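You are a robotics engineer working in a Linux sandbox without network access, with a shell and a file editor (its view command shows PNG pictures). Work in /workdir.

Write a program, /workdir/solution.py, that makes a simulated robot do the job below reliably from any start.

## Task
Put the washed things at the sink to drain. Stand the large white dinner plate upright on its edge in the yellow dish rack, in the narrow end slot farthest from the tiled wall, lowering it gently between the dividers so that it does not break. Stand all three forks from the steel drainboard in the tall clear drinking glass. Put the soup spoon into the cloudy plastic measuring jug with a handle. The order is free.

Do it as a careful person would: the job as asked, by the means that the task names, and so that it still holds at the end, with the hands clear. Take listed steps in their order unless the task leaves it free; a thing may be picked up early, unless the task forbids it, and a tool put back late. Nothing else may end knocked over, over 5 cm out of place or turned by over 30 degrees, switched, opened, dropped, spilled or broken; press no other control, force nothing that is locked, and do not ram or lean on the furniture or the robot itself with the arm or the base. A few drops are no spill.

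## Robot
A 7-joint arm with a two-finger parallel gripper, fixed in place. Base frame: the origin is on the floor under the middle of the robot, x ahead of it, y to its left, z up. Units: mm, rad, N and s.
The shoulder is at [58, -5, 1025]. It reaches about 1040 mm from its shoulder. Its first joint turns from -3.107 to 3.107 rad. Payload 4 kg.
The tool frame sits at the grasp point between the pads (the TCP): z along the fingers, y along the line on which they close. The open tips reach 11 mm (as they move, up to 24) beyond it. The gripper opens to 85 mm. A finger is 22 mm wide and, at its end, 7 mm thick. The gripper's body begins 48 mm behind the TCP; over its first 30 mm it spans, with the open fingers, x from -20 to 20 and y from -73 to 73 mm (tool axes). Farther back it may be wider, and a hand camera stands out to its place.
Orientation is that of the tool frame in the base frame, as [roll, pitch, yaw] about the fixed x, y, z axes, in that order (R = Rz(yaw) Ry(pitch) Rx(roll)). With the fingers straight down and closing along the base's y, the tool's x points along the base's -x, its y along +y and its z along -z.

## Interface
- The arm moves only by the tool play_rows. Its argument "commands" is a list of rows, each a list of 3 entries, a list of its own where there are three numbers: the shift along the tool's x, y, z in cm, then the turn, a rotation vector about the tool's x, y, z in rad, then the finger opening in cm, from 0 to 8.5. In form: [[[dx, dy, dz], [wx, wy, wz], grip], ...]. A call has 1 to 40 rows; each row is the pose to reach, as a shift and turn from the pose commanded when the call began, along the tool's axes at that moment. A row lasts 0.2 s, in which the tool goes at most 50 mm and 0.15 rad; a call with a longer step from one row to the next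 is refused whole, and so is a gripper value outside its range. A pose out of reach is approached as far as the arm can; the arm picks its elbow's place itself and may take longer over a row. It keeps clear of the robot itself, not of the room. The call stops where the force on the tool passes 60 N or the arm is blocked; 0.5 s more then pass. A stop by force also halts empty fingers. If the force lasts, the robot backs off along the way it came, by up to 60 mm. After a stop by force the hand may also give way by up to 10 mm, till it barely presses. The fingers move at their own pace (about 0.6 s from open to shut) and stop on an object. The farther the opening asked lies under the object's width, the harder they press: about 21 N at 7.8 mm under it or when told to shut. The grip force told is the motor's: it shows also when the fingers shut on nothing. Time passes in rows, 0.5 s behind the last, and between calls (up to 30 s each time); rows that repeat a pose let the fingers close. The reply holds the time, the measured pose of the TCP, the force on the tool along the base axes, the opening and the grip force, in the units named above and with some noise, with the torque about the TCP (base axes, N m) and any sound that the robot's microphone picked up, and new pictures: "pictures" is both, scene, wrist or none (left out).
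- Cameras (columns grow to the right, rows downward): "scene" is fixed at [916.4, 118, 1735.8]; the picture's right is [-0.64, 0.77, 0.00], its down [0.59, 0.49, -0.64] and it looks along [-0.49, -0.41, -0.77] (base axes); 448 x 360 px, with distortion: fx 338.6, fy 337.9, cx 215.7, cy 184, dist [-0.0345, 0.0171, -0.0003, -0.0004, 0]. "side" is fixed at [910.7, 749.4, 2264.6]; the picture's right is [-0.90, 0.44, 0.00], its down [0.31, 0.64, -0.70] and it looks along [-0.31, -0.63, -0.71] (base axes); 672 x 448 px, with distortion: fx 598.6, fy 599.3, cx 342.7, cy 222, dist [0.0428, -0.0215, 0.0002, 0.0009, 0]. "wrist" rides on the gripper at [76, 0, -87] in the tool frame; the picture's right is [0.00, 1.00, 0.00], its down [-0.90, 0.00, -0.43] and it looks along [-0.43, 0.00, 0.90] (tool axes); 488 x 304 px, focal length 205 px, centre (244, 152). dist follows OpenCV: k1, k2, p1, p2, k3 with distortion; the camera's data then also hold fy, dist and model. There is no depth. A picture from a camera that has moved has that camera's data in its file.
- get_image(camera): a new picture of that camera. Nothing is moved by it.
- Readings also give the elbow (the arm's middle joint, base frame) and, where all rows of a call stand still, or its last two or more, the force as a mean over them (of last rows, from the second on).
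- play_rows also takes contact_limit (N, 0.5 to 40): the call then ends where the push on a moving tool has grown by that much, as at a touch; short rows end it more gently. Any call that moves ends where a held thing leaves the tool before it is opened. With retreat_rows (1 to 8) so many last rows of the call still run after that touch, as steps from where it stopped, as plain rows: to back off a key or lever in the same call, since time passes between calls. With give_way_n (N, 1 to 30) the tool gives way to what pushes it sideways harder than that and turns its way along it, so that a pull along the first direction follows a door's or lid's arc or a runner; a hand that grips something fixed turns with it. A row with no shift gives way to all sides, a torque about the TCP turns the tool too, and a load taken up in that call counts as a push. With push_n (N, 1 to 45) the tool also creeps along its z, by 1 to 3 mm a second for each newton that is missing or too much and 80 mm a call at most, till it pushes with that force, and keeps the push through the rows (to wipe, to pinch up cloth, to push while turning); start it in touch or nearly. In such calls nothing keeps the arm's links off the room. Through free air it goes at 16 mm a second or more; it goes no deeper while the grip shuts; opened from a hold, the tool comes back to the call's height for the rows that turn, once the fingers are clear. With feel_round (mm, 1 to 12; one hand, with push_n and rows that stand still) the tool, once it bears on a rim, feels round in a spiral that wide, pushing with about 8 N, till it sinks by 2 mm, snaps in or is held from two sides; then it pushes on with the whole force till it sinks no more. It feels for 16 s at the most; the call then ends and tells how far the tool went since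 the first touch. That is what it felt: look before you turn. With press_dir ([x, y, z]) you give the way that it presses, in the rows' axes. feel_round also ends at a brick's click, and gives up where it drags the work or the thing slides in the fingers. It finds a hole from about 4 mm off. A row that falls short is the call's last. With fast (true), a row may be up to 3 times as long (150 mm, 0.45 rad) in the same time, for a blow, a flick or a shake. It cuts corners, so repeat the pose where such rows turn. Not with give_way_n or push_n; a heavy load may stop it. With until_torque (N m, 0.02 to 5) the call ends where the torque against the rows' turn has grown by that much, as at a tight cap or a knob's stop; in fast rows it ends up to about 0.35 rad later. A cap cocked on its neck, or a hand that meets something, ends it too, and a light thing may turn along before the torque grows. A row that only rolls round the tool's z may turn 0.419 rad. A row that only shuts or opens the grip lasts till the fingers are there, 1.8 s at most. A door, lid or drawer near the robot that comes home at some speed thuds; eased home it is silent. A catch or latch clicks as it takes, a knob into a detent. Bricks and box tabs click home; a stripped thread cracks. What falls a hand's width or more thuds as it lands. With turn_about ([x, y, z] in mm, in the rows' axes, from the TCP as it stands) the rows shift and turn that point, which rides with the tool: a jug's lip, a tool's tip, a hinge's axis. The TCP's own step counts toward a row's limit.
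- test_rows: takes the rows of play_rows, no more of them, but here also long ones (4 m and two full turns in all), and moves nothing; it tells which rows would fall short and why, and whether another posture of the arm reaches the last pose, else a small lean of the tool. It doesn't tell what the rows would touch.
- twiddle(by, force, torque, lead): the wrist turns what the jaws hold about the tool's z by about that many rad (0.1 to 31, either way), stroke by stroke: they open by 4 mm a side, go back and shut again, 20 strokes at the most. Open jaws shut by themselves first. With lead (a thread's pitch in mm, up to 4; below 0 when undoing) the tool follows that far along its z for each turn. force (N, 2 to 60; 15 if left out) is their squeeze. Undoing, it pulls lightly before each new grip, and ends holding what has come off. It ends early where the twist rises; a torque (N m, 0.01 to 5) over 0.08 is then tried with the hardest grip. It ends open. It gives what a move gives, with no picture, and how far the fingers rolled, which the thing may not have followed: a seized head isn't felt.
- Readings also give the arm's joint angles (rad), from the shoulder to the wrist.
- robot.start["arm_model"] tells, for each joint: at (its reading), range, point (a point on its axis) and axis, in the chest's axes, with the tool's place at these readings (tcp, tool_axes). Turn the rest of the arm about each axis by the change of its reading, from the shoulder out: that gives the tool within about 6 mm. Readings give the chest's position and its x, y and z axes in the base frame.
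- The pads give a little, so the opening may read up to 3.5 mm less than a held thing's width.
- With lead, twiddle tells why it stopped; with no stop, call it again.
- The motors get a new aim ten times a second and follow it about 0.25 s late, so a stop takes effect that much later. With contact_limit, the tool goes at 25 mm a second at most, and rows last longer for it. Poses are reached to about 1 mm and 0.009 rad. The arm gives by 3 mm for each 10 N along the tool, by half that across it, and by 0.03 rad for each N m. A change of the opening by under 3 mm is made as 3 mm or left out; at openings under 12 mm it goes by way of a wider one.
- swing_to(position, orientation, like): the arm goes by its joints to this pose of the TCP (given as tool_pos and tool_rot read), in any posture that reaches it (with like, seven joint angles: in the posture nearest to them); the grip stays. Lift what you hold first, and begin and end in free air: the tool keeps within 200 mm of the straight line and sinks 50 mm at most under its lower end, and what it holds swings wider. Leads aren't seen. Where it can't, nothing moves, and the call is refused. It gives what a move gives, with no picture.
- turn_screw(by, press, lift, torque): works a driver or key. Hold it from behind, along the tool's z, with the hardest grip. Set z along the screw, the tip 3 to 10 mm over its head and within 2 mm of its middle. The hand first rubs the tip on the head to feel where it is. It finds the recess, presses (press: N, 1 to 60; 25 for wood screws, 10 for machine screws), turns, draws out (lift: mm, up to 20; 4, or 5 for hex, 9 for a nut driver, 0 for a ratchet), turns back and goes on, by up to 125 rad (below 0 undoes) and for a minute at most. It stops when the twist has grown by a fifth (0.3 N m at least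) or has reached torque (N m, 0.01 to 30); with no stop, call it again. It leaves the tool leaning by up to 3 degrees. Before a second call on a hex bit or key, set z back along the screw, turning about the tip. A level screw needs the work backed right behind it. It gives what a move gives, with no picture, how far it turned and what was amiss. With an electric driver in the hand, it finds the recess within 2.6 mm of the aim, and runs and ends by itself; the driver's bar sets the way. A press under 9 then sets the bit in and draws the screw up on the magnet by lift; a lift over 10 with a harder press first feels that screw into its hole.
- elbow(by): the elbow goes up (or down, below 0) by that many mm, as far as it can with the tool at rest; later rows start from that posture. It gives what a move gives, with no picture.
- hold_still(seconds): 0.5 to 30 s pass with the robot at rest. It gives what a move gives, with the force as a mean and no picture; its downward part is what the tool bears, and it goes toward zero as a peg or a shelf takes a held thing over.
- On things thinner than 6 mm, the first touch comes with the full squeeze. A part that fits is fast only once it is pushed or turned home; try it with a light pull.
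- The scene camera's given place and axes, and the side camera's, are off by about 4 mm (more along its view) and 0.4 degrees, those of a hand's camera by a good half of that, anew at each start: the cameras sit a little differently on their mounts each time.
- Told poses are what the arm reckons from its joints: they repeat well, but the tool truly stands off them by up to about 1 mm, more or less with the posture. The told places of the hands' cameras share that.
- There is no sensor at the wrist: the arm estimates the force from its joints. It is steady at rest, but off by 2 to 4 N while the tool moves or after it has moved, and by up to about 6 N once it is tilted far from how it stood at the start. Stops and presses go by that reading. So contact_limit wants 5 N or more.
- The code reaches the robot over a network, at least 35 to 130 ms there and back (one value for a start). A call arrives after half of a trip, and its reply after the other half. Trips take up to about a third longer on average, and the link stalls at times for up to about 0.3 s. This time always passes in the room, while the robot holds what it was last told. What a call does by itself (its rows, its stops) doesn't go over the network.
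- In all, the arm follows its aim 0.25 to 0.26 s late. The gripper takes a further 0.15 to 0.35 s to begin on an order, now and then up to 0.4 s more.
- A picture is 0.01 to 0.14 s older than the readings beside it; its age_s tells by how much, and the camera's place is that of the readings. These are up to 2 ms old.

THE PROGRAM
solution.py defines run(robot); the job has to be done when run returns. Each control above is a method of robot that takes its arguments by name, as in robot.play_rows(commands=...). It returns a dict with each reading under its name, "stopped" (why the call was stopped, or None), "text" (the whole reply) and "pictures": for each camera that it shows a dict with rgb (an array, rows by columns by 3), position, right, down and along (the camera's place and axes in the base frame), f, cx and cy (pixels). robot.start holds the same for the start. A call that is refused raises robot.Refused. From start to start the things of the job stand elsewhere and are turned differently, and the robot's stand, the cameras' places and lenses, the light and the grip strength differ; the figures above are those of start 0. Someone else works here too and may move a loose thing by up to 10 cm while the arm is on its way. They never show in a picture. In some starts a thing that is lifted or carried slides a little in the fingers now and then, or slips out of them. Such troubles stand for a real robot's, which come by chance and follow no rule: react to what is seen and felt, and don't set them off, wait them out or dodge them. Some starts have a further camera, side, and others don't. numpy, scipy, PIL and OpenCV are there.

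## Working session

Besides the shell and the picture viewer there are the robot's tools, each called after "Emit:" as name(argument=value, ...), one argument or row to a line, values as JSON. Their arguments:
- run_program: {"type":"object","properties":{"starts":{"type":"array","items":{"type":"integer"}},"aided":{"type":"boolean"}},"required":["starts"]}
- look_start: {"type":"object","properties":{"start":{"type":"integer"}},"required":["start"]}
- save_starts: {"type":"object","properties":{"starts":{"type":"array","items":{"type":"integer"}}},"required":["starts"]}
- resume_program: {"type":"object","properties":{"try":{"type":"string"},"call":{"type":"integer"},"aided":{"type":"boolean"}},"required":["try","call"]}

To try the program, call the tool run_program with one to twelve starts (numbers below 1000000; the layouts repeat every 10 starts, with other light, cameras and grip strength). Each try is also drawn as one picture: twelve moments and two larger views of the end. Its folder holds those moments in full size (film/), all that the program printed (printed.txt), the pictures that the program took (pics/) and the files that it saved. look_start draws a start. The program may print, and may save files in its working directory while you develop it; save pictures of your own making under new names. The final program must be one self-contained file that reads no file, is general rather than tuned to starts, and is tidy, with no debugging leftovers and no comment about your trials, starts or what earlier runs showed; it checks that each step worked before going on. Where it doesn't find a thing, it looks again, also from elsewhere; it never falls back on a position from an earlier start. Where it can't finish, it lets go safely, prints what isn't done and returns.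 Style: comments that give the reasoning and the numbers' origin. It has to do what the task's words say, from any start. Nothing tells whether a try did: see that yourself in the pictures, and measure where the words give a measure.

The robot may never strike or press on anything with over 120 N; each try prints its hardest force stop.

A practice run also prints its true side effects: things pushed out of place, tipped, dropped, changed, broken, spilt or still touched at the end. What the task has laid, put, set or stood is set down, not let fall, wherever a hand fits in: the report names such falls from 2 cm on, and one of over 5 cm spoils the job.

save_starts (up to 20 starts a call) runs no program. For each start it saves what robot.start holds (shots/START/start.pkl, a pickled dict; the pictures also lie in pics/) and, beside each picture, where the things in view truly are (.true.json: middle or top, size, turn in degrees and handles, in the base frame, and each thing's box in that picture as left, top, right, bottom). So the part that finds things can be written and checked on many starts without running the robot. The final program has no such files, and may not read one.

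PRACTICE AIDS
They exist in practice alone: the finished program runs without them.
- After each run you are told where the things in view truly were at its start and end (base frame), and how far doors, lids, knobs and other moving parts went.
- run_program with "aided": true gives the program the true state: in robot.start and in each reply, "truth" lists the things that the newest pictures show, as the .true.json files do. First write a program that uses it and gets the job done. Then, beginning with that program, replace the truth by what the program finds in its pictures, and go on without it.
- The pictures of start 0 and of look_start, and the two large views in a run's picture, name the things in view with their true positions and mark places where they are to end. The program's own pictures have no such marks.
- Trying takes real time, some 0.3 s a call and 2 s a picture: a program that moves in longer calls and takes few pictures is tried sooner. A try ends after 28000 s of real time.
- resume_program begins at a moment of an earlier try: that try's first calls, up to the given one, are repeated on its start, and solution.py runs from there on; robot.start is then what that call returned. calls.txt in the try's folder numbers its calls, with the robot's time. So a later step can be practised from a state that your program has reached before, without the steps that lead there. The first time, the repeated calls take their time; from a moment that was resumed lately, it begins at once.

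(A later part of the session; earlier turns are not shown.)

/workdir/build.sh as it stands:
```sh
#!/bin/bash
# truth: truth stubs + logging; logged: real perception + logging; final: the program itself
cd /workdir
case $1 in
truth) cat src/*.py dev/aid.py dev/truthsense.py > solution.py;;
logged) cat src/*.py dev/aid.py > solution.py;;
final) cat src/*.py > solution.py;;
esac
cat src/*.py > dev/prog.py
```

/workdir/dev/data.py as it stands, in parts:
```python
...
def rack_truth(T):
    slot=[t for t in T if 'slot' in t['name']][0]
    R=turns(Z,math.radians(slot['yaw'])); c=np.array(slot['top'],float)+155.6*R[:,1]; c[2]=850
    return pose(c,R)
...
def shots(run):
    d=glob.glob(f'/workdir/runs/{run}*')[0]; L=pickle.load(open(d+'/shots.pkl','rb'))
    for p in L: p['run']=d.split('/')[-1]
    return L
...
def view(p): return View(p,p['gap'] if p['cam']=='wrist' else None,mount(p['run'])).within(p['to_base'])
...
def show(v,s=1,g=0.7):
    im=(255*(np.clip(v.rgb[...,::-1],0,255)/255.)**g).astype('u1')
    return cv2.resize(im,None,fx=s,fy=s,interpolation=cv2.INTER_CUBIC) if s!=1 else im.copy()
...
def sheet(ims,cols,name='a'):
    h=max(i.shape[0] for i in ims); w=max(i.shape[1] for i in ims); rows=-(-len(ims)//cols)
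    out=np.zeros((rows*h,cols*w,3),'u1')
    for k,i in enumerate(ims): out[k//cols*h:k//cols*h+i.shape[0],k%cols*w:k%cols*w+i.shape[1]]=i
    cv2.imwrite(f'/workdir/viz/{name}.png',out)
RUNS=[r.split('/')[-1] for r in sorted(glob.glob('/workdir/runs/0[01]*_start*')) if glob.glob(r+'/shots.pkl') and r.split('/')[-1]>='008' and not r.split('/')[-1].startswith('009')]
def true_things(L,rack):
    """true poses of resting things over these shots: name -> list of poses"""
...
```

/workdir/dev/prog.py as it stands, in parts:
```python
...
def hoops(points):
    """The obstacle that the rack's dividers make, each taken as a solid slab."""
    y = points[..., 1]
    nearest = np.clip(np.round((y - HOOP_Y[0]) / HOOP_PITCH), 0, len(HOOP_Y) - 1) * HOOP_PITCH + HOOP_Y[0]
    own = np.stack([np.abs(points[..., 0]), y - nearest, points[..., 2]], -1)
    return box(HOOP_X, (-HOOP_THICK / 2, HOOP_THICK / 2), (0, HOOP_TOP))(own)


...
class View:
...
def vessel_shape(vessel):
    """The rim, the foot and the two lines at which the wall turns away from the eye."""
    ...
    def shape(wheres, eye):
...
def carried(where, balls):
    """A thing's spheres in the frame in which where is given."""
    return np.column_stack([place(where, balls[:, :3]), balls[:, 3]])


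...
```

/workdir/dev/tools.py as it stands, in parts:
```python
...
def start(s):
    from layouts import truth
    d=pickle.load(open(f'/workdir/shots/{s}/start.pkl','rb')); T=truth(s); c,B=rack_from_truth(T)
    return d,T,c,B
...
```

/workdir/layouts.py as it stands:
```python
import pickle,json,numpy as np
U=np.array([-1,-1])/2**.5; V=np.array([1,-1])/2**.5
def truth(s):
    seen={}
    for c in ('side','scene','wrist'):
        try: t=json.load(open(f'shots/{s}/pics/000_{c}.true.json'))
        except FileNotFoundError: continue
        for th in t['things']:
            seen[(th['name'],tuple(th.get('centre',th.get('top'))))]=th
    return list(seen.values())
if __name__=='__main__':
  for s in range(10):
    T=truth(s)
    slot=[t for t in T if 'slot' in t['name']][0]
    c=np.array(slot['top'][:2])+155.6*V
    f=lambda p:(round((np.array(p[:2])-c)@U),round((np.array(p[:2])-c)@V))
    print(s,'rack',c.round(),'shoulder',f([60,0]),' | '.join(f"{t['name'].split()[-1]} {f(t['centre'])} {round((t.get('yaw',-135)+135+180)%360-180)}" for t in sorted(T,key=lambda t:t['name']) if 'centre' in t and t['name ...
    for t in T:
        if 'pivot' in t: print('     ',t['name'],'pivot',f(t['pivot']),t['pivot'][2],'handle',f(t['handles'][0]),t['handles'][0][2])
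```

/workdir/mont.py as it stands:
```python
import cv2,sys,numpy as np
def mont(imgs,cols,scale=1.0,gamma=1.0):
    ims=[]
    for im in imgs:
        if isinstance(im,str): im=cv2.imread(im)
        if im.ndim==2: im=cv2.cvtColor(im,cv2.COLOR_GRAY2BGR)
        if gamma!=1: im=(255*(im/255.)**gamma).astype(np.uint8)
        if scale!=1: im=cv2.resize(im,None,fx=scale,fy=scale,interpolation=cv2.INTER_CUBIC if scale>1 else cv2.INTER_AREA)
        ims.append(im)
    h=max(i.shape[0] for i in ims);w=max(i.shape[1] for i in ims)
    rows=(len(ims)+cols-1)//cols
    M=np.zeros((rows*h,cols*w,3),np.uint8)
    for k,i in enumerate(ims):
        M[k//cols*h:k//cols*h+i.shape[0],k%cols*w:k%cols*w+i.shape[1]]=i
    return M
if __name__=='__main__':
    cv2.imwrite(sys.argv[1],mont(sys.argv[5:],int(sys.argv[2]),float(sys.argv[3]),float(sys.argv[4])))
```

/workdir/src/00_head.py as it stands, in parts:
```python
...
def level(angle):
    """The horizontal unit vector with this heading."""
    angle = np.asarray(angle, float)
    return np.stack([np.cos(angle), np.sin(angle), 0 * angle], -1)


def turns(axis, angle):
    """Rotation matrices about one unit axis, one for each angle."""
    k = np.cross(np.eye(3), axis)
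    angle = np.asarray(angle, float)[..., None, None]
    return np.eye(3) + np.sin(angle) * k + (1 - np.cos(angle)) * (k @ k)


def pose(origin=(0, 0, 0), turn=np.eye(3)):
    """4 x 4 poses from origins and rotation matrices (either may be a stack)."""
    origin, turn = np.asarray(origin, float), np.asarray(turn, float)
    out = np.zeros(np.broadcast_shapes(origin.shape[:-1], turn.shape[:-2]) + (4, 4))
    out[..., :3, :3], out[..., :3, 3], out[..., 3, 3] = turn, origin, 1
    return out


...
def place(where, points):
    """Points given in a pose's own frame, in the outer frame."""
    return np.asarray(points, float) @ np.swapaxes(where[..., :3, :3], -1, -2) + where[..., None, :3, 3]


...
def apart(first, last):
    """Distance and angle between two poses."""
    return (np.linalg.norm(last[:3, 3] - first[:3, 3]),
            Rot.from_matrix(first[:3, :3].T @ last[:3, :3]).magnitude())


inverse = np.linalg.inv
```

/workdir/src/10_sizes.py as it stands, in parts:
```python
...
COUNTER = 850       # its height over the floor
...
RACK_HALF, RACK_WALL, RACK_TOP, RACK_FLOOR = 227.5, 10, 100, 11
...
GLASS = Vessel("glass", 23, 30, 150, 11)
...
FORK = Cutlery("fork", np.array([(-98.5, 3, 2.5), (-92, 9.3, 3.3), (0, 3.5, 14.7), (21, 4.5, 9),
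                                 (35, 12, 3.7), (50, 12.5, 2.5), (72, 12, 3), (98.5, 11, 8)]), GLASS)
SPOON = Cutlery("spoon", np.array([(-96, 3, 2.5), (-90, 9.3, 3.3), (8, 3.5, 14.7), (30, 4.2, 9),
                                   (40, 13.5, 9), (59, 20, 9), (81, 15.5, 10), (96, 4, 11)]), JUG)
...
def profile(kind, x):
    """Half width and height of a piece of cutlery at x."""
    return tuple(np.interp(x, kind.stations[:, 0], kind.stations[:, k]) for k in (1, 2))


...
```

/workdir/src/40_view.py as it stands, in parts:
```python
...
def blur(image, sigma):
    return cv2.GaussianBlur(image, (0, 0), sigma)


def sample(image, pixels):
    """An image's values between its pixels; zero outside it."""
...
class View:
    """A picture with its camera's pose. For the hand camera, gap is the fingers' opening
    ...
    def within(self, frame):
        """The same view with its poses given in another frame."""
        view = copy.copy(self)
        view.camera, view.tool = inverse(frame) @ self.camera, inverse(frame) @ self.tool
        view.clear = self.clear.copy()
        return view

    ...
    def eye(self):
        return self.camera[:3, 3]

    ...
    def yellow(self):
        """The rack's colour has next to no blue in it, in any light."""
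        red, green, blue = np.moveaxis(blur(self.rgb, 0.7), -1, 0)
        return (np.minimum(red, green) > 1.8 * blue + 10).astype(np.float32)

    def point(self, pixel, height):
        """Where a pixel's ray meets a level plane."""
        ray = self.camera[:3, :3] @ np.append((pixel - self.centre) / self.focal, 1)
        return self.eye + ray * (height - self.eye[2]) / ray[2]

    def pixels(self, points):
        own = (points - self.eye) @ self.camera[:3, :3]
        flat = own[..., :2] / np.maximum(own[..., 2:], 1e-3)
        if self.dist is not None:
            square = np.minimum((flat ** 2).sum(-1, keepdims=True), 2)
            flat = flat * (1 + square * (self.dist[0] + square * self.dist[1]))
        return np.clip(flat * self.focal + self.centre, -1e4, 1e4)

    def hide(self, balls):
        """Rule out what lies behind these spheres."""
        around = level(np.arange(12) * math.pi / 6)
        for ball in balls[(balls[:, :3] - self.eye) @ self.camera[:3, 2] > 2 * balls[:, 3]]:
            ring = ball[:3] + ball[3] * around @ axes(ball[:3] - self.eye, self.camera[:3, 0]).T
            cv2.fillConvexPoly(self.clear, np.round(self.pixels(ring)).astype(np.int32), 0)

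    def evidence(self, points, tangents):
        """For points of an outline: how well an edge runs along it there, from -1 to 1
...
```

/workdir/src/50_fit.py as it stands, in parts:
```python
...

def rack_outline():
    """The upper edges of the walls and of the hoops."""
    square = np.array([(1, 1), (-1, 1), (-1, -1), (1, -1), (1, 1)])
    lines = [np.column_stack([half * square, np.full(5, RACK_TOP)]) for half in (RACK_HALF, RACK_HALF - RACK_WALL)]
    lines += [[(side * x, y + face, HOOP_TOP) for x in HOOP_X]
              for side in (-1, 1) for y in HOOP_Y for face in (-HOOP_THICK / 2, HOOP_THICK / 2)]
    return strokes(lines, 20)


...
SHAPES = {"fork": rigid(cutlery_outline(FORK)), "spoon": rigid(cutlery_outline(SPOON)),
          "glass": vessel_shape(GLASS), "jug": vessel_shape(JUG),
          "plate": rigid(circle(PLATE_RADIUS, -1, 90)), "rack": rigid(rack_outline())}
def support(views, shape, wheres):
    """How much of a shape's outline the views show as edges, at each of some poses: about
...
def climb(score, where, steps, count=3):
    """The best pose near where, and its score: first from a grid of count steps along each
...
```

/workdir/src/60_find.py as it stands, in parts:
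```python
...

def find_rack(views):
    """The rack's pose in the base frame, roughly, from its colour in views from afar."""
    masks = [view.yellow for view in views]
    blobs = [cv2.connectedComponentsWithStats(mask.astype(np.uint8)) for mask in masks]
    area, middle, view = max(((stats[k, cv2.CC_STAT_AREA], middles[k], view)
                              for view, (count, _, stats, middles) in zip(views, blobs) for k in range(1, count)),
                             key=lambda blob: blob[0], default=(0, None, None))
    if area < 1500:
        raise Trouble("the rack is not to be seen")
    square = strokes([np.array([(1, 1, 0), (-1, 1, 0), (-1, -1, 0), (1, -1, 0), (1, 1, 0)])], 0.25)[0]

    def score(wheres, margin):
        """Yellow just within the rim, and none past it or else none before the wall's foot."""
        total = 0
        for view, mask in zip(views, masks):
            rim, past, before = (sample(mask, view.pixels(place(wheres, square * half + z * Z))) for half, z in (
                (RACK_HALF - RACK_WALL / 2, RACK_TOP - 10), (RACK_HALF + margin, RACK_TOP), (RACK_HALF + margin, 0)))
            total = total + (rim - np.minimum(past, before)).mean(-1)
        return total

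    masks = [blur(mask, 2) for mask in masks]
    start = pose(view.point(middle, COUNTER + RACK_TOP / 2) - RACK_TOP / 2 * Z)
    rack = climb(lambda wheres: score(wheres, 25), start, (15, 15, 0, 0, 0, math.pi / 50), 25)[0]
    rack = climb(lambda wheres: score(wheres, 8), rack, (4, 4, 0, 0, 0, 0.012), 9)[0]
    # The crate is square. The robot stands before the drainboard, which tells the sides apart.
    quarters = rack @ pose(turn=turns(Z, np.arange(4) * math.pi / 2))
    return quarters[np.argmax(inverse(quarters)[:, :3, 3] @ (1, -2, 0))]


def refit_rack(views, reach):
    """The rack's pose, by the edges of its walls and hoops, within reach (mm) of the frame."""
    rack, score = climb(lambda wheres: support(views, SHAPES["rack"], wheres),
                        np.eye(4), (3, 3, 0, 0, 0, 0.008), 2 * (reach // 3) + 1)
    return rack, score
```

```bash
cd /workdir && python - <<'EOF'
p='src/60_find.py'; s=open(p).read()
s=s.replace("    masks = [view.yellow for view in views]\n","    # Closing fills the holes of the crate's floor, so that only its outline is left.\n    masks = [ndimage.grey_closing(view.yellow, size=21, mode=\"nearest\") for view in views]\n")
s=s.replace("""            rim, past, before = (sample(mask, view.pixels(place(wheres, square * half + z * Z))) for half, z in (
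                (RACK_HALF - RACK_WALL / 2, RACK_TOP - 10), (RACK_HALF + margin, RACK_TOP), (RACK_HALF + margin, 0)))
""","""            rings = ((RACK_HALF - margin, RACK_TOP), (RACK_HALF + margin, RACK_TOP), (RACK_HALF + margin, 0))
            pixels = [view.pixels(place(wheres, square * half + z * Z)) for half, z in rings]
            rim, past, before = sample(mask, np.clip(pixels, 0, np.array(mask.shape[::-1]) - 1))
""")
s=s.replace("score(wheres, 25), start","score(wheres, 15), start").replace("score(wheres, 8)","score(wheres, 5)")
open(p,'w').write(s)
EOF
./build.sh truth
cat > t.py <<'EOF'
import sys,time; sys.path.insert(0,'dev')
from data import *
from layouts import truth
def err(a,b):
    d=inverse(a)@b; return d[:2,3].round(1),round(math.degrees(math.atan2(d[1,0],d[0,0])),2)
for s in range(20):
    st=pickle.load(open(f'shots/{s}/start.pkl','rb')); T=rack_truth(truth(s)); out=[]
    for cams in (('scene',),('scene','side')):
        t=time.time(); V=[View(st['pictures'][c]) for c in cams]; r=find_rack(V); r2,sc=refit_rack([v.within(r) for v in V],24)
        out+=[*err(T,r),*err(T,r@r2),round(sc,2),round(time.time()-t,1),'|']
    print(s,*out)
EOF
time python t.py
```

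```text
0 [-14.2  -2.5] -0.41 [-10.5  -3.2] -0.02 0.48 1.2 | [-38.5  -3.5] -0.65 [-7.9 -3.8] -0.14 0.45 1.7 |
1 [-38.3 -19.3] 2.41 [-8.6  2. ] 0.55 0.34 0.8 | [ 13.9 -20.1] 1.23 [1.4 2.1] 0.2 0.45 2.2 |
2 [ -1.1 -22.1] 1.63 [ -2.1 -15.8] 0.14 0.38 0.9 | [-13.5 -28.5] 3.98 [-3.5 -3.4] -0.15 0.37 1.7 |
3 [0.8 1.9] -0.1 [-1.2  2.5] 0.01 0.42 0.6 | [-3.4  1.7] 0.25 [-3.7  3.7] 0.37 0.42 1.3 |
4 [-12.7 -17.1] 1.03 [-4.8  5.4] 0.78 0.37 0.7 | [-14.9   2.9] -0.17 [-2.1  4.3] 0.29 0.42 1.5 |
5 [ 2.5 -2.6] 0.04 [ 0.8 -1.5] -0.31 0.45 0.8 | [-42.   -5.2] 0.01 [-11.4  -1.5] -0.29 0.34 1.4 |
6 [-9.6 -4.5] -0.86 [ 2.1 -4.1] -0.26 0.4 0.6 | [-9.2 -4.4] -0.38 [ 1.8 -4.4] -0.13 0.42 1.3 |
7 [-11.  -33.1] 5.12 [-1.8 -9.3] 0.44 0.37 0.8 | [-40.7 -33.6] 3.66 [-11.7  -6.3] 1.92 0.29 1.4 |
8 [-19.7 -52.4] 10.26 [-15.3 -25.9] 8.12 0.21 0.6 | [-31.7 -56.3] 10.89 [-15.3 -28.7] 7.68 0.23 1.4 |
9 [-5.6  5. ] -0.33 [1.2 4.2] 0.18 0.44 0.7 | [-4.4  3.6] -0.23 [-6.7  1.4] -0.11 0.46 1.3 |
10 [-13.3 -22.9] 6.61 [-5.4  6.9] 1.94 0.33 0.8 | [-4.4  6. ] 0.37 [-2.4  6.3] 0.46 0.45 1.3 |
11 [ 44.2 -21.2] 0.78 [13.2  1.8] 0.48 0.37 0.8 | [28.9 -2.9] 0.85 [ 7.6 -1.2] 0.05 0.42 1.2 |
12 [-18.8 -13.1] 4.51 [-7.   3.8] 1.0 0.33 0.8 | [-14.  -14.7] 4.16 [-3.8 -7.1] 0.17 0.38 1.3 |
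13 [12.7 -4.5] 0.94 [12.3  0.4] -0.21 0.41 0.6 | [ 4.4 -7.1] 2.39 [-0.4  1.6] -0.13 0.42 1.4 |
14 [ -8.7 -11.5] 4.89 [1.5 3.8] 0.63 0.38 0.6 | [-1.8 -5.2] 0.46 [-1.5 -2.8] 0.07 0.4 1.7 |
15 [ 22.  -41.2] -1.83 [ -5.5 -61.2] -0.82 0.3 0.9 | [ 4.2 -1.2] -0.01 [-6.2 -0.9] 0.04 0.43 2.1 |
16 [  2.5 -16.9] 3.68 [7.3 3.9] 0.45 0.39 0.8 | [-31.2 -22.8] 2.04 [-1.2 -5.5] 0.18 0.33 1.4 |
17 [-8.8 -0.4] -0.17 [-5.5 -1. ] 0.15 0.48 0.6 | [-7.3  0. ] 0.17 [-4.  -1.5] 0.17 0.48 1.4 |
18 [ -5.5 -31.8] 1.82 [ 1.2 -4.5] -0.08 0.4 0.6 | [-6.5 -3.5] -0.29 [-1.2 -2.5] -0.02 0.44 1.3 |
19 [ 8.5 -7.9] -0.07 [ 8.8 -8.2] 0.11 0.46 0.6 | [-74.6 -11.6] 0.58 [-57.3 -14. ] -0.01 0.24 1.2 |
real	0m44.991s
user	0m40.393s
sys	0m6.683s
```

```bash
cd /workdir && cat > t.py <<'EOF'
import sys,time; sys.path.insert(0,'dev')
from data import *
from layouts import truth
ims=[]
sq=np.array([(1, 1, 0), (-1, 1, 0), (-1, -1, 0), (1, -1, 0), (1, 1, 0)])*RACK_HALF
for s,c in ((8,'scene'),(15,'scene'),(1,'scene'),(19,'side'),(7,'side'),(0,'side')):
    st=pickle.load(open(f'shots/{s}/start.pkl','rb')); T=rack_truth(truth(s)); v=View(st['pictures'][c]); r=find_rack([v])
    im=show(v,1,.6); m=ndimage.grey_closing(v.yellow,size=21,mode='nearest'); im[m>0,0]=140; im[v.yellow>0,0]=255
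    for w,col in((T,(0,255,0)),(r,(0,0,255))):
        for z in (0,100):
            P=v.pixels(place(w,sq+z*Z)); cv2.polylines(im,[P.astype('i4')],True,col)
    ims.append(im[-360:,:500])
sheet(ims,3)
EOF
time python t.py
```

```text
real	0m2.940s
user	0m2.682s
sys	0m0.507s
```

View /workdir/viz/a.png

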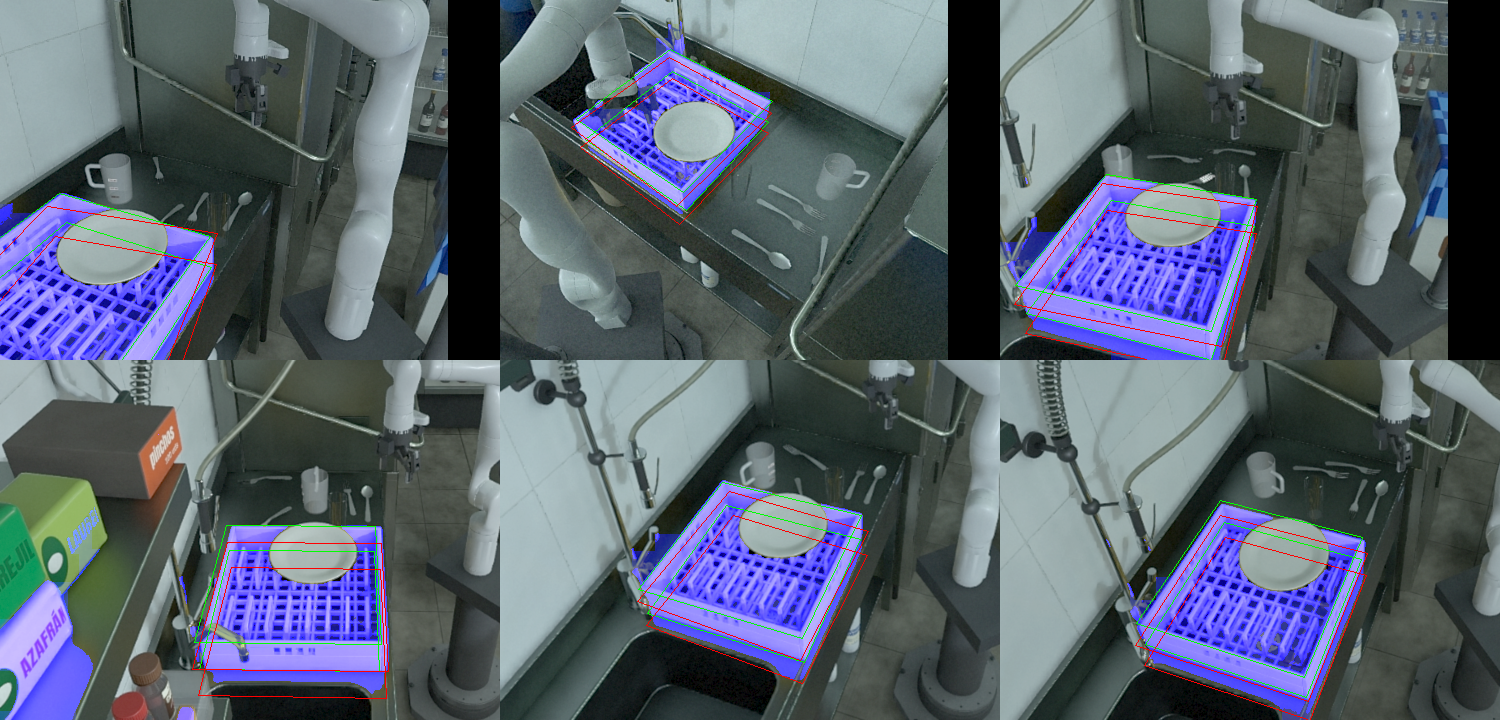

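```bash
cd /workdir && python - <<'EOF'
p='src/60_find.py'; s=open(p).read()
old=s[s.index("def find_rack("):]
new='''def rack_score(views, wheres):
    """The edges of walls and hoops fix the rack's place. Hoops and floor repeat, so the
    colour decides among look-alikes: all of the rim in view has to be yellow."""
    rim = SHAPES["rack"](wheres, None)[0][..., :RIM_POINTS:4, :]
    stray = [sample(view.clear * (1 - ndimage.grey_dilation(view.yellow, 3)), view.pixels(rim)) for view in views]
    return support(views, SHAPES["rack"], wheres) - 0.3 * np.mean(stray, (0, -1))


def find_rack(view):
    """The rack's pose in the base frame, to about a centimetre, and its score."""
    count, blobs, stats, _ = cv2.connectedComponentsWithStats(ndimage.grey_closing(view.yellow, 15).astype(np.uint8))
    found = [(None, 0)]
    for k in 1 + np.nonzero(stats[1:, cv2.CC_STAT_AREA] > 3000)[0]:
        points = view.point(np.argwhere(blobs == k)[::5, ::-1], COUNTER + RACK_TOP / 2)
        # Nearly all edges of the crate run along its sides.
        headings = np.radians(np.arange(0, 180, 1.0))
        votes = np.array([(np.maximum(view.evidence(points, level(a))[0], 0) ** 6).sum() for a in headings])
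        heading = headings[np.argmax(votes[:90] + votes[90:])]
        # The crate is square. The robot stands before the drainboard, which tells the sides apart.
        starts = pose(np.median(points, 0) - RACK_TOP / 2 * Z, turns(Z, heading + np.arange(4) * math.pi / 2))
        start = starts[np.argmax(inverse(starts)[:, :3, 3] @ (1, -2, 0))]
        rack = climb(lambda wheres: rack_score([view], wheres), start, (4, 4, 0, 0, 0, 0), 91)[0]
        found.append(climb(lambda wheres: rack_score([view], wheres), rack, (3, 3, 0, 0, 0, 0.008), 11))
    return max(found, key=lambda rack: rack[1])


def refit_rack(views, reach):
    """The rack's pose within reach (mm) of where the views' frame has it, and its score."""
    return climb(lambda wheres: rack_score(views, wheres), np.eye(4), (3, 3, 0, 0, 0, 0.008), 2 * (reach // 3) + 1)


'''
s=s.replace(old,new)
open(p,'w').write(s)
p='src/50_fit.py'; s=open(p).read()
s=s.replace('def rack_outline():\n    """The upper edges of the walls and of the hoops."""','RIM_POINTS = 180\n\n\ndef rack_outline():\n    """The upper edges of the walls (RIM_POINTS) and of the hoops."""')
open(p,'w').write(s)
p='src/40_view.py'; s=open(p).read()
old=s[s.index("    def point("):s.index("    def pixels(")]
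s=s.replace(old,'''    def point(self, pixels, height):
        """Where pixels' rays meet a level plane."""
        rays = np.insert((pixels - self.centre) / self.focal, 2, 1, -1) @ self.camera[:3, :3].T
        return self.eye + rays * (height - self.eye[2]) / rays[..., 2:]

''')
open(p,'w').write(s)
EOF
./build.sh truth
cat > t.py <<'EOF'
import sys,time; sys.path.insert(0,'dev')
from data import *
from layouts import truth
print(rack_outline().shape,(rack_outline()[0,:,2]==100).sum())
def err(a,b):
    if b is None: return None,None
    d=inverse(a)@b; return d[:2,3].round(1),round(math.degrees(math.atan2(d[1,0],d[0,0])),2)
for s in range(20):
    st=pickle.load(open(f'shots/{s}/start.pkl','rb')); T=rack_truth(truth(s)); out=[]
    for c in ('scene','side','wrist'):
        t=time.time(); r,sc=find_rack(View(st['pictures'][c],85 if c=='wrist' else None))
        out+=[*err(T,r),round(sc,2),round(time.time()-t,1),'|']
    print(s,*out)
EOF
time python t.py
```

```text
(2, 372, 3) 180
0 [-10.5  -3. ] -0.05 0.45 2.0 | [-5.  -7.5] 0.16 0.38 1.9 | [ 3.4 -0.5] -0.28 0.31 1.0 |
1 [-0.5  1.6] 0.31 0.38 1.4 | [2.9 3.7] -0.34 0.39 1.7 | [-3.4 -4.9] 0.11 0.38 1.2 |
2 [ -2.9 -15.9] 0.09 0.35 1.6 | [-5.1 -1.7] -0.09 0.38 1.6 | [103.9 -60.8] 0.38 0.11 0.9 |
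3 [-1.1  2.5] -0.0 0.4 1.9 | [-5.2  5.3] 0.57 0.37 1.8 | [ 3.7 -1.6] 1.92 0.18 0.9 |
4 [-6.   5.3] 0.85 0.34 1.2 | [0.7 4.3] 0.05 0.38 1.5 | [-0.8  1.4] -0.28 0.3 0.9 |
5 [ 0.9 -1.6] -0.3 0.43 1.4 | [-4.   9.2] 0.22 0.37 1.2 | [ 3.5 -1.3] -0.5 0.24 1.2 |
6 [ 2.  -4.2] -0.3 0.35 1.2 | [ 1.6 -5.1] 0.14 0.33 1.8 | [ -0.2 -60.6] -1.27 0.17 1.1 |
7 [-2.  -9.3] 0.34 0.35 1.3 | [5.2 1.3] 0.05 0.39 1.7 | [31.9 -2.3] 2.26 0.14 1.0 |
8 [ 4.1 -4.5] -0.05 0.33 1.3 | [-9.6 -0.9] 0.53 0.39 1.6 | [8.9 2.4] 0.91 0.19 0.8 |
9 [1.  3.6] -0.05 0.41 1.5 | [-6.9  0.5] -0.13 0.46 1.7 | [108.7 -46.1] 0.66 0.07 0.9 |
10 [-6.3  6. ] 0.86 0.33 1.5 | [-1.4  6.2] 0.34 0.42 1.5 | [-2.4 -1. ] 0.6 0.34 0.9 |
11 [9.  1.5] -0.41 0.37 1.3 | [-1.5 -1.5] 0.11 0.38 2.6 | [-0.1 -0.3] -0.03 0.34 1.7 |
12 [-10.4   3.1] 0.79 0.29 1.3 | [-3.5 -8.1] -0.0 0.37 1.5 | [89.9 48.1] 2.24 0.08 0.8 |
13 [12.3  0.5] -0.18 0.38 1.3 | [-0.1  3.1] 0.15 0.39 1.3 | [ 1.1 -0.3] -0.13 0.27 1.2 |
14 [0.9 3.8] 0.66 0.36 1.3 | [-1.2 -2.9] -0.0 0.39 1.4 | [-3.6  1.5] -0.28 0.31 1.1 |
15 [-4.9 -6.6] 0.34 0.35 1.2 | [ 4.1 -0.8] -0.0 0.44 1.5 | [-1.5  1. ] -0.26 0.32 0.9 |
16 [7.6 4. ] 0.45 0.36 1.5 | [ 8.9 -4.5] 0.13 0.37 1.2 | [41.7  0.8] 0.43 0.11 0.8 |
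17 [-5.5 -0.9] 0.16 0.45 1.2 | [-3.  -2.7] 0.32 0.39 1.5 | [13.8 41.4] -3.3 0.1 1.0 |
18 [ 1.2 -4.5] -0.09 0.37 1.2 | [-3.8 -2.5] -0.0 0.36 1.7 | [ 0.1 -0.7] 0.62 0.29 0.8 |
19 [ 8.9 -7.9] 0.11 0.43 1.9 | [  1.4 -14.5] -0.28 0.4 4.0 | [-1.3  0.4] 0.23 0.3 1.1 |
real	1m23.757s
user	1m6.243s
sys	0m20.843s
```

```bash
cd /workdir && cat > t.py <<'EOF'
import sys,time; sys.path.insert(0,'dev')
from data import *
def surveys(r):
    L=shots(r); out=[]; cur=[]
    for p in L:
        if p['tag']=='survey':
            cur.append(p)
            if len(cur)==5: out.append(cur); cur=[]
        else: cur=[]
    return out
xs,ys=np.arange(250,665,3),np.arange(-235,295,3)
G=pose(np.stack(np.broadcast_arrays(xs[:,None],ys[None],0),-1))
for r in RUNS:
    SS=surveys(r)
    for S5 in [SS[0]]+SS[1:][-1:]:
        V=[view(p) for p in S5]; T=true_things(S5,S5[0]['to_base']); line=f"{r} {S5[0]['stowed']}"
        for n in ('glass','jug'):
            t=time.time(); sc=support(V,SHAPES[n],G); i,j=np.unravel_index(sc.argmax(),sc.shape)
            w,s=climb(lambda ws:support(V,SHAPES[n],ws),G[i,j],(1.5,1.5,0,0,0,0))
            tr=T[n][-1][:2,3]; far=np.linalg.norm(G[...,:2,3]-tr,axis=-1)>25; k=np.argmax(np.where(far,sc,-1))
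            seen=sum(v.evidence(*SHAPES[n](T[n][-1],v.eye))[1].mean() for v in V)
            line+=f" | {n} err {(w[:2,3]-tr).round(1)} score {s:.2f} seen {seen:.1f} next {sc[far].max():.2f} at {G.reshape(-1,4,4)[k,:2,3]}"
        print(line,round(time.time()-t,1),flush=True)
EOF
time python t.py
```

```text
008_start20 {'glass': 0, 'jug': 0} | glass err [0.1 0.1] score 0.42 seen 3.4 next 0.20 at [412. 161.] | jug err [0.6 0.8] score 0.55 seen 3.7 next 0.27 at [ 484. -229.] 2.4
008_start20 {'glass': 2, 'jug': 1} | glass err [-0.3  0.7] score 0.35 seen 3.3 next 0.19 at [421. 164.] | jug err [1.1 1. ] score 0.48 seen 3.9 next 0.17 at [493. 230.] 2.2
008_start21 {'glass': 0, 'jug': 0} | glass err [-0.1 -0.1] score 0.42 seen 3.2 next 0.24 at [295. 212.] | jug err [ 1.2 -1.3] score 0.53 seen 4.5 next 0.17 at [640. 293.] 2.0
008_start21 {'glass': 3, 'jug': 1} | glass err [ 0.3 -1.2] score 0.32 seen 4.2 next 0.24 at [289. 206.] | jug err [ 1.6 -0.5] score 0.51 seen 2.5 next 0.20 at [298. 245.] 1.9
008_start22 {'glass': 0, 'jug': 0} | glass err [ 3.3 -1.3] score 0.38 seen 2.6 next 0.27 at [ 550. -190.] | jug err [1.7 2.5] score 0.53 seen 3.5 next 0.27 at [ 493. -235.] 2.1
008_start22 {'glass': 2, 'jug': 0} | glass err [2.7 0.2] score 0.26 seen 1.7 next 0.25 at [277. 218.] | jug err [0.7 1.7] score 0.50 seen 3.4 next 0.19 at [ 256. -205.] 2.7
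008_start23 {'glass': 0, 'jug': 0} | glass err [195.4  -5. ] score 0.24 seen 1.9 next 0.22 at [ 502. -223.] | jug err [ 2.4 -0.4] score 0.43 seen 3.6 next 0.21 at [ 499. -235.] 2.6
008_start23 {'glass': 3, 'jug': 1} | glass err [ 1.5 -0.3] score 0.33 seen 2.8 next 0.20 at [298. -10.] | jug err [1.  0.5] score 0.46 seen 4.1 next 0.15 at [ 289. -208.] 2.1
008_start24 {'glass': 0, 'jug': 0} | glass err [0.7 1.5] score 0.39 seen 3.6 next 0.22 at [655. 290.] | jug err [1.4 0.2] score 0.56 seen 4.4 next 0.23 at [ 625. -202.] 2.7
008_start24 {'glass': 3, 'jug': 1} | glass err [ 1.5 -0.3] score 0.33 seen 3.2 next 0.18 at [259. 212.] | jug err [0.3 1.1] score 0.49 seen 3.4 next 0.15 at [328. 245.] 2.5
008_start25 {'glass': 0, 'jug': 0} | glass err [0.3 0.8] score 0.42 seen 3.3 next 0.29 at [523.  86.] | jug err [0.8 2.2] score 0.61 seen 3.2 next 0.27 at [ 490. -235.] 2.6
010_start26 {'glass': 0, 'jug': 0} | glass err [-0.6  3.4] score 0.35 seen 2.4 next 0.25 at [388. 110.] | jug err [0.6 1.9] score 0.60 seen 4.4 next 0.34 at [ 484. -229.] 2.4
010_start26 {'glass': 3, 'jug': 1} | glass err [1.5 1.1] score 0.40 seen 2.2 next 0.21 at [643. 278.] | jug err [1.6 1.6] score 0.53 seen 4.0 next 0.18 at [637. 293.] 2.7
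010_start27 {'glass': 0, 'jug': 0} | glass err [-0.7  0.8] score 0.37 seen 2.8 next 0.24 at [ 499. -223.] | jug err [-2.7  0.8] score 0.51 seen 3.6 next 0.21 at [ 541. -187.] 3.3
010_start27 {'glass': 1, 'jug': 1} | glass err [-0.4  0.5] score 0.37 seen 2.9 next 0.22 at [370. 146.] | jug err [-1.7  0.9] score 0.46 seen 3.3 next 0.17 at [ 301. -112.] 2.1
010_start28 {'glass': 0, 'jug': 0} | glass err [232.5   7.7] score 0.28 seen 2.1 next 0.27 at [ 550. -193.] | jug err [-2.3  2.3] score 0.50 seen 4.4 next 0.25 at [ 565. -193.] 2.8
010_start28 {'glass': 3, 'jug': 1} | glass err [ 74.2 349.7] score 0.21 seen 2.6 next 0.21 at [391. 149.] | jug err [-0.2  0.9] score 0.50 seen 4.0 next 0.17 at [415. 248.] 3.6
010_start29 {'glass': 0, 'jug': 0} | glass err [-0.6  2.4] score 0.35 seen 3.2 next 0.25 at [ 547. -190.] | jug err [1.8 2.8] score 0.50 seen 3.7 next 0.24 at [ 571. -181.] 2.4
010_start29 {'glass': 1, 'jug': 1} | glass err [-1.3  2.9] score 0.33 seen 3.3 next 0.19 at [442. -22.] | jug err [0.9 3. ] score 0.48 seen 3.7 next 0.15 at [301.  -4.] 2.2
010_start30 {'glass': 0, 'jug': 0} | glass err [-0.9  0.7] score 0.36 seen 3.5 next 0.20 at [412. 158.] | jug err [-0.5 -0.5] score 0.55 seen 3.7 next 0.27 at [ 484. -232.] 2.1
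010_start30 {'glass': 2, 'jug': 1} | glass err [-2.2  0.4] score 0.39 seen 4.7 next 0.22 at [394. 176.] | jug err [-1.2 -1.1] score 0.46 seen 3.0 next 0.18 at [631. 293.] 2.2
010_start32 {'glass': 0, 'jug': 0} | glass err [ 1.2 -2.7] score 0.47 seen 2.3 next 0.24 at [ 490. -220.] | jug err [-1.4 -1.5] score 0.63 seen 3.0 next 0.17 at [ 538. -193.] 2.5
010_start32 {'glass': 2, 'jug': 1} | glass err [ 0.1 -2. ] score 0.31 seen 3.1 next 0.24 at [298. 263.] | jug err [-0.2 -1.8] score 0.54 seen 2.5 next 0.15 at [ 295. -205.] 2.5
010_start35 {'glass': 0, 'jug': 0} | glass err [-0.1  0.8] score 0.38 seen 3.4 next 0.29 at [523.  83.] | jug err [-0.9  2.3] score 0.60 seen 3.3 next 0.22 at [ 496. -235.] 2.2
010_start35 {'glass': 2, 'jug': 1} | glass err [336.  380.7] score 0.32 seen 3.6 next 0.32 at [661. 293.] | jug err [ 1.8 -2.3] score 0.52 seen 3.3 next 0.21 at [586. 164.] 1.9
real	2m11.117s
user	2m0.804s
sys	0m18.132s
```

```bash
cd /workdir && cat >> dev/data.py <<'EOF'
def surveys(r):
    L=shots(r); out=[]; cur=[]
    for p in L:
        if p['tag']=='survey':
            cur.append(p)
            if len(cur)==5: out.append(cur); cur=[]
        else: cur=[]
    return out
EOF
cat > t.py <<'EOF'
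import sys,time; sys.path.insert(0,'dev')
from data import *
rows=[]; prof={}
for ri,r in enumerate(RUNS):
    L=shots(r); S=[p for p in L if p['tag'] in('survey','stow/peer')][:32]
    g=true_things(S,S[0]['to_base'])['glass'][0]
    for p in S:
        v=view(p); P,T=SHAPES['glass'](g,v.eye); m,c=v.evidence(P,T)
        off=v.eye-g[:3,3]-75*Z; ang=math.degrees(math.atan2(np.hypot(*off[:2]),off[2]))
        f=lambda sl:(m[sl].sum()/c[sl].sum() if c[sl].mean()>.6 else np.nan)
        rows.append((ri,ang,np.linalg.norm(off),p['stowed']['glass'],f(slice(0,40)),f(slice(40,52)),f(slice(52,80))))
        for d in np.arange(-4,4.1,1):
            for name,ves in (('rim r',GLASS._replace(mouth=30+d)),('height',GLASS._replace(height=150+d*2)),('foot r',GLASS._replace(foot=23+d))):
                m,c=v.evidence(*vessel_shape(ves)(g,v.eye))
                prof.setdefault(name,{}).setdefault(d,[]).append((f(slice(0,40)),f(slice(40,52)),f(slice(52,80))))
rows=np.array(rows)
for a,b in((0,10),(10,20),(20,30),(30,40),(40,50),(50,70)):
    k=(rows[:,1]>=a)&(rows[:,1]<b); print(a,b,k.sum(),np.nanmean(rows[k,2:],0).round(2),np.nanstd(rows[k,4:],0).round(2))
for ri,r in enumerate(RUNS): print(r,np.nanmean(rows[rows[:,0]==ri,4:],0).round(2))
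for n in prof:
    print(n); print(np.array([np.nanmean(prof[n][d],0) for d in prof[n]]).T.round(2))
EOF
time python t.py
```

```text
0 10 8 [299.38   1.38   0.32   0.28  -0.27] [0.1  0.15 0.46]
10 20 47 [295.52   0.94   0.25   0.24   0.44] [0.1  0.13 0.15]
20 30 82 [327.76   0.99   0.28   0.21   0.55] [0.08 0.1  0.15]
30 40 118 [367.62   1.09   0.2    0.19   0.64] [0.1  0.12 0.17]
40 50 39 [397.69   1.31   0.12   0.19   0.61] [0.12 0.15 0.1 ]
50 70 2 [376.44   1.5     nan    nan    nan] [nan nan nan]
008_start20 [0.25 0.32 0.64]
008_start21 [0.21 0.18 0.58]
008_start22 [0.21 0.19 0.47]
008_start23 [0.27 0.28 0.42]
008_start24 [0.25 0.21 0.43]
008_start25 [0.35 0.17 0.56]
010_start26 [0.19 0.29 0.25]
010_start27 [0.28 0.19 0.57]
010_start28 [0.14 0.11 0.16]
010_start29 [0.25 0.17 0.55]
010_start30 [0.18 0.24 0.57]
010_start32 [0.23 0.24 0.57]
010_start35 [0.26 0.14 0.59]
rim r
[[0.1  0.15 0.2  0.22 0.23 0.23 0.18 0.12 0.05]
 [0.21 0.21 0.21 0.21 0.21 0.21 0.21 0.21 0.21]
 [0.47 0.49 0.52 0.53 0.53 0.52 0.47 0.42 0.36]]
height
[[0.16 0.2  0.22 0.24 0.23 0.22 0.18 0.14 0.1 ]
 [0.21 0.21 0.21 0.21 0.21 0.21 0.21 0.21 0.21]
 [0.53 0.53 0.54 0.53 0.53 0.54 0.54 0.54 0.53]]
foot r
[[0.23 0.23 0.23 0.23 0.23 0.23 0.23 0.23 0.23]
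 [0.12 0.15 0.18 0.2  0.21 0.21 0.2  0.16 0.12]
 [0.46 0.49 0.52 0.53 0.53 0.53 0.5  0.45 0.39]]/workdir/t.py:18: RuntimeWarning: Mean of empty slice
  k=(rows[:,1]>=a)&(rows[:,1]<b); print(a,b,k.sum(),np.nanmean(rows[k,2:],0).round(2),np.nanstd(rows[k,4:],0).round(2))
numpy/lib/_nanfunctions_impl.py:2015: RuntimeWarning: Degrees of freedom <= 0 for slice.
  var = nanvar(a, axis=axis, dtype=dtype, out=out, ddof=ddof,

real	0m17.991s
user	0m16.863s
sys	0m1.361s
```

```bash
cd /workdir && cat > t.py <<'EOF'
import sys,time,copy; sys.path.insert(0,'dev')
from data import *
def ridge(rgb,s):
    g=blur(np.sqrt(rgb+4).mean(-1),s)
    xx,yy,xy=(cv2.Sobel(g,-1,*o) for o in((2,0),(0,2),(1,1)))
    f=np.stack([yy-xx,-2*xy],-1); e=(f**2).sum(-1)
    return f/np.sqrt(e+blur(e,3)+2*np.percentile(e,25))[...,None]*1.2
rows=[]
for ri,r in enumerate(RUNS):
    L=shots(r); S=[p for p in L if p['tag'] in('survey','stow/peer')][:22]
    g=true_things(S,S[0]['to_base'])['glass'][0]
    rng=np.random.default_rng(0); G=pose(np.column_stack([rng.uniform(260,650,300),rng.uniform(-230,280,300),np.zeros(300)]))
    for p in S:
        v=view(p); P,T=SHAPES['glass'](g,v.eye); row=[ri]; PG=SHAPES['glass'](G,v.eye)
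        if v.evidence(P,T)[1][:40].mean()<.7: continue
        for e in (v.edges,ridge(v.rgb,.6),ridge(v.rgb,.9),ridge(v.rgb,1.3)):
            v.edges=e; m,c=v.evidence(P,T); mg,cg=v.evidence(*PG); k=cg[:,:40].mean(1)>.9
            row+=[m[:40].sum()/c[:40].sum(),mg[k,:40].mean(1).std(),m[52:].mean()]
        rows.append(row)
rows=np.array(rows)
for ri,r in enumerate(RUNS): print(r,np.nanmean(rows[rows[:,0]==ri,1:],0).round(2),rows[rows[:,0]==ri,7].min().round(2))
print(np.nanmean(rows[:,1:],0).round(3),np.nanstd(rows[:,1:],0).round(3))
EOF
time python t.py
```

```text
008_start20 [0.26 0.08 0.59 0.   0.06 0.05 0.05 0.08 0.11 0.09 0.09 0.12] -0.31
008_start21 [0.21 0.08 0.56 0.21 0.07 0.5  0.25 0.08 0.53 0.28 0.09 0.54] 0.05
008_start22 [0.21 0.07 0.51 0.04 0.08 0.15 0.05 0.08 0.19 0.07 0.09 0.24] -0.11
008_start23 [0.27 0.08 0.31 0.03 0.07 0.13 0.05 0.08 0.14 0.08 0.1  0.15] -0.07
008_start24 [0.25 0.07 0.43 0.14 0.07 0.1  0.18 0.08 0.14 0.23 0.09 0.16] 0.04
008_start25 [0.36 0.08 0.51 0.18 0.07 0.29 0.21 0.08 0.36 0.25 0.1  0.42] 0.06
010_start26 [ 0.19  0.08  0.25  0.02  0.06 -0.03  0.06  0.08  0.03  0.12  0.09  0.12] -0.15
010_start27 [0.28 0.07 0.54 0.07 0.06 0.21 0.15 0.08 0.31 0.23 0.09 0.37] -0.17
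010_start28 [0.14 0.07 0.12 0.08 0.07 0.02 0.09 0.08 0.03 0.11 0.09 0.07] -0.19
010_start29 [0.29 0.08 0.57 0.19 0.07 0.23 0.24 0.08 0.27 0.29 0.09 0.3 ] -0.04
010_start30 [0.22 0.07 0.51 0.04 0.07 0.22 0.07 0.08 0.28 0.11 0.09 0.31] -0.15
010_start32 [0.26 0.07 0.52 0.07 0.06 0.16 0.12 0.07 0.29 0.18 0.08 0.4 ] 0.05
010_start35 [0.27 0.07 0.64 0.13 0.07 0.31 0.18 0.09 0.37 0.24 0.1  0.38] -0.18
[0.244 0.074 0.492 0.09  0.068 0.189 0.132 0.079 0.244 0.178 0.091 0.283] [0.111 0.013 0.29  0.149 0.01  0.285 0.165 0.011 0.302 0.174 0.012 0.313]
real	0m16.769s
user	0m15.780s
sys	0m1.283s
```

```bash
cd /workdir && cat > t.py <<'EOF'
import sys,time; sys.path.insert(0,'dev')
from data import *
def field(rgb,s0=.6,s1=.7,s2=3,k=2,hp=0,hs=4,gray=False):
    image = blur(np.sqrt(rgb + 4), s0)
    if gray: image=image.mean(-1,keepdims=True).repeat(3,-1)
    across, down = (cv2.Scharr(image, -1, *order) for order in ((1, 0), (0, 1)))
    parts = np.stack([across ** 2 - down ** 2, 2 * across * down, across ** 2 + down ** 2], -1).sum(2)
    parts = blur(parts, s1)
    grain = np.percentile(parts[..., 2], 25)
    f=1.4 * parts[..., :2] / (parts[..., 2] + blur(parts[..., 2], s2) + k * grain + 1e-3)[..., None]
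    return f-hp*blur(f,hs)
VAR={'base':{},'hp1':dict(hp=1),'hp.7':dict(hp=.7),'hp1 s3':dict(hp=1,hs=2.5),'gray hp':dict(hp=1,gray=True),'gray s.9':dict(hp=1,gray=True,s0=.9),'gray k6':dict(hp=1,gray=True,k=6),'gray k.5':dict(hp=1,gray=True,k=.5),'s1 1':dict(hp=1,gray=True,s1=1.1)}
xs,ys=np.arange(255,660,4),np.arange(-232,290,4)
G=pose(np.stack(np.broadcast_arrays(xs[:,None],ys[None],0),-1))
res=[]
print(list(VAR))
for r in RUNS:
    SS=surveys(r)
    for S5 in [SS[0]]+SS[1:][-1:]:
        V=[view(p) for p in S5]; T=true_things(S5,S5[0]['to_base']); row=[]
        for v in V:
            for n,kind in(('fork',FORK),('spoon',SPOON)):
                for w in T.get(n,[]):
                    x=np.arange(-96,99,4.); half,top=profile(kind,x); v.hide(carried(w,np.column_stack([x,0*x,top,half+4])))
            v.hide(carried(T['jug'][-1],np.array([(0,0,z,46) for z in range(30,111,20)])))
        geo=[]
        for v in V:
            P,Tn=SHAPES['glass'](G,v.eye); px=v.pixels(P); dx,dy=np.moveaxis(v.pixels(P+Tn)-px,-1,0); c=sample(v.clear,px); n=dx**2+dy**2+1e-9
            geo.append((px.astype('f4'),((dy**2-dx**2)/n*c).astype('f4'),(-2*dx*dy/n*c).astype('f4'),c.mean(-1)))
        tr=T['glass'][-1][:2,3]; d=np.linalg.norm(G[...,:2,3]-tr,axis=-1)
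        for name,kw in VAR.items():
            tot=0
            for v,(px,a,b,c) in zip(V,geo):
                e=sample(field(v.rgb,**kw),px); tot=tot+(e[...,0]*a+e[...,1]*b).mean(-1)
            seen=sum(g[3] for g in geo); sc=tot/(seen+1)
            row.append((sc[d<6].max(),sc[d>25].max()))
        res.append(row); print(r,' '.join(f'{a:.2f}/{b:.2f}' for a,b in row),flush=True)
res=np.array(res); q=res[...,0]/res[...,1]; print(q.mean(0).round(2),np.sort(q,0)[:3].round(2))
EOF
time python t.py
```

```text
['base', 'hp1', 'hp.7', 'hp1 s3', 'gray hp', 'gray s.9', 'gray k6', 'gray k.5', 's1 1']
008_start20 0.31/0.18 0.16/0.12 0.21/0.14 0.10/0.09 0.16/0.12 0.15/0.12 0.15/0.12 0.16/0.12 0.15/0.10
008_start20 0.26/0.16 0.15/0.10 0.19/0.12 0.10/0.07 0.15/0.10 0.14/0.11 0.14/0.10 0.15/0.11 0.13/0.10
008_start21 0.33/0.19 0.14/0.11 0.20/0.13 0.08/0.07 0.13/0.11 0.13/0.11 0.12/0.11 0.13/0.11 0.12/0.10
008_start21 0.24/0.16 0.11/0.09 0.15/0.11 0.07/0.06 0.11/0.09 0.10/0.08 0.10/0.09 0.11/0.09 0.10/0.08
008_start22 0.27/0.17 0.12/0.09 0.17/0.11 0.08/0.06 0.13/0.09 0.13/0.09 0.11/0.09 0.14/0.09 0.12/0.09
008_start22 0.18/0.14 0.10/0.08 0.13/0.10 0.06/0.06 0.09/0.08 0.09/0.09 0.08/0.08 0.09/0.08 0.08/0.08
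008_start23 0.12/0.18 0.06/0.10 0.08/0.12 0.04/0.06 0.06/0.09 0.05/0.09 0.05/0.09 0.06/0.09 0.05/0.09
008_start23 0.21/0.16 0.09/0.08 0.13/0.10 0.06/0.07 0.09/0.08 0.08/0.08 0.08/0.08 0.09/0.12 0.08/0.08
008_start24 0.29/0.19 0.13/0.10 0.18/0.13 0.09/0.07 0.13/0.10 0.12/0.11 0.12/0.10 0.14/0.11 0.12/0.10
008_start24 0.18/0.16 0.08/0.09 0.11/0.11 0.05/0.06 0.07/0.09 0.07/0.09 0.07/0.09 0.07/0.09 0.07/0.09
008_start25 0.31/0.18 0.13/0.10 0.19/0.12 0.09/0.06 0.13/0.10 0.13/0.10 0.12/0.09 0.14/0.10 0.12/0.10
010_start26 0.22/0.20 0.08/0.11 0.13/0.14 0.05/0.08 0.08/0.11 0.08/0.12 0.07/0.11 0.08/0.11 0.08/0.11
010_start26 0.28/0.16 0.15/0.09 0.19/0.11 0.10/0.07 0.15/0.09 0.13/0.09 0.14/0.09 0.15/0.09 0.14/0.09
010_start27 0.26/0.14 0.12/0.08 0.16/0.10 0.08/0.06 0.12/0.08 0.12/0.08 0.11/0.08 0.13/0.08 0.12/0.08
010_start27 0.27/0.18 0.16/0.12 0.19/0.14 0.11/0.08 0.16/0.12 0.16/0.12 0.15/0.12 0.17/0.12 0.14/0.11
010_start28 0.11/0.18 0.05/0.11 0.07/0.13 0.03/0.07 0.04/0.11 0.04/0.11 0.03/0.10 0.05/0.11 0.04/0.10
010_start28 0.08/0.15 0.01/0.08 0.03/0.10 0.00/0.05 0.01/0.08 0.01/0.08 0.00/0.07 0.01/0.08 0.02/0.08
010_start29 0.29/0.18 0.12/0.10 0.17/0.12 0.07/0.07 0.12/0.10 0.11/0.10 0.10/0.10 0.12/0.10 0.11/0.09
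010_start29 0.24/0.17 0.13/0.10 0.16/0.12 0.09/0.07 0.13/0.10 0.13/0.10 0.12/0.09 0.13/0.10 0.12/0.09
010_start30 0.28/0.17 0.14/0.11 0.18/0.12 0.09/0.07 0.14/0.11 0.13/0.10 0.13/0.10 0.14/0.11 0.12/0.10
010_start30 0.30/0.20 0.16/0.11 0.20/0.14 0.11/0.07 0.16/0.11 0.15/0.10 0.15/0.11 0.16/0.11 0.14/0.10
010_start32 0.35/0.16 0.20/0.10 0.24/0.12 0.14/0.07 0.20/0.10 0.19/0.11 0.18/0.10 0.20/0.10 0.17/0.10
010_start32 0.25/0.13 0.15/0.08 0.18/0.09 0.11/0.06 0.14/0.07 0.14/0.07 0.14/0.07 0.15/0.09 0.13/0.07
010_start35 0.27/0.19 0.11/0.10 0.16/0.12 0.07/0.06 0.11/0.10 0.11/0.10 0.10/0.09 0.11/0.10 0.10/0.10
010_start35 0.25/0.18 0.13/0.10 0.16/0.11 0.08/0.06 0.13/0.10 0.13/0.10 0.12/0.09 0.13/0.10 0.12/0.09
[1.45 1.24 1.34 1.16 1.2  1.16 1.13 1.2  1.17] [[0.55 0.17 0.34 0.02 0.11 0.17 0.05 0.14 0.2 ]
 [0.61 0.45 0.52 0.46 0.38 0.35 0.29 0.43 0.36]
 [0.68 0.63 0.65 0.6  0.64 0.56 0.59 0.67 0.58]]
real	1m29.965s
user	1m40.616s
sys	0m2.670s
```

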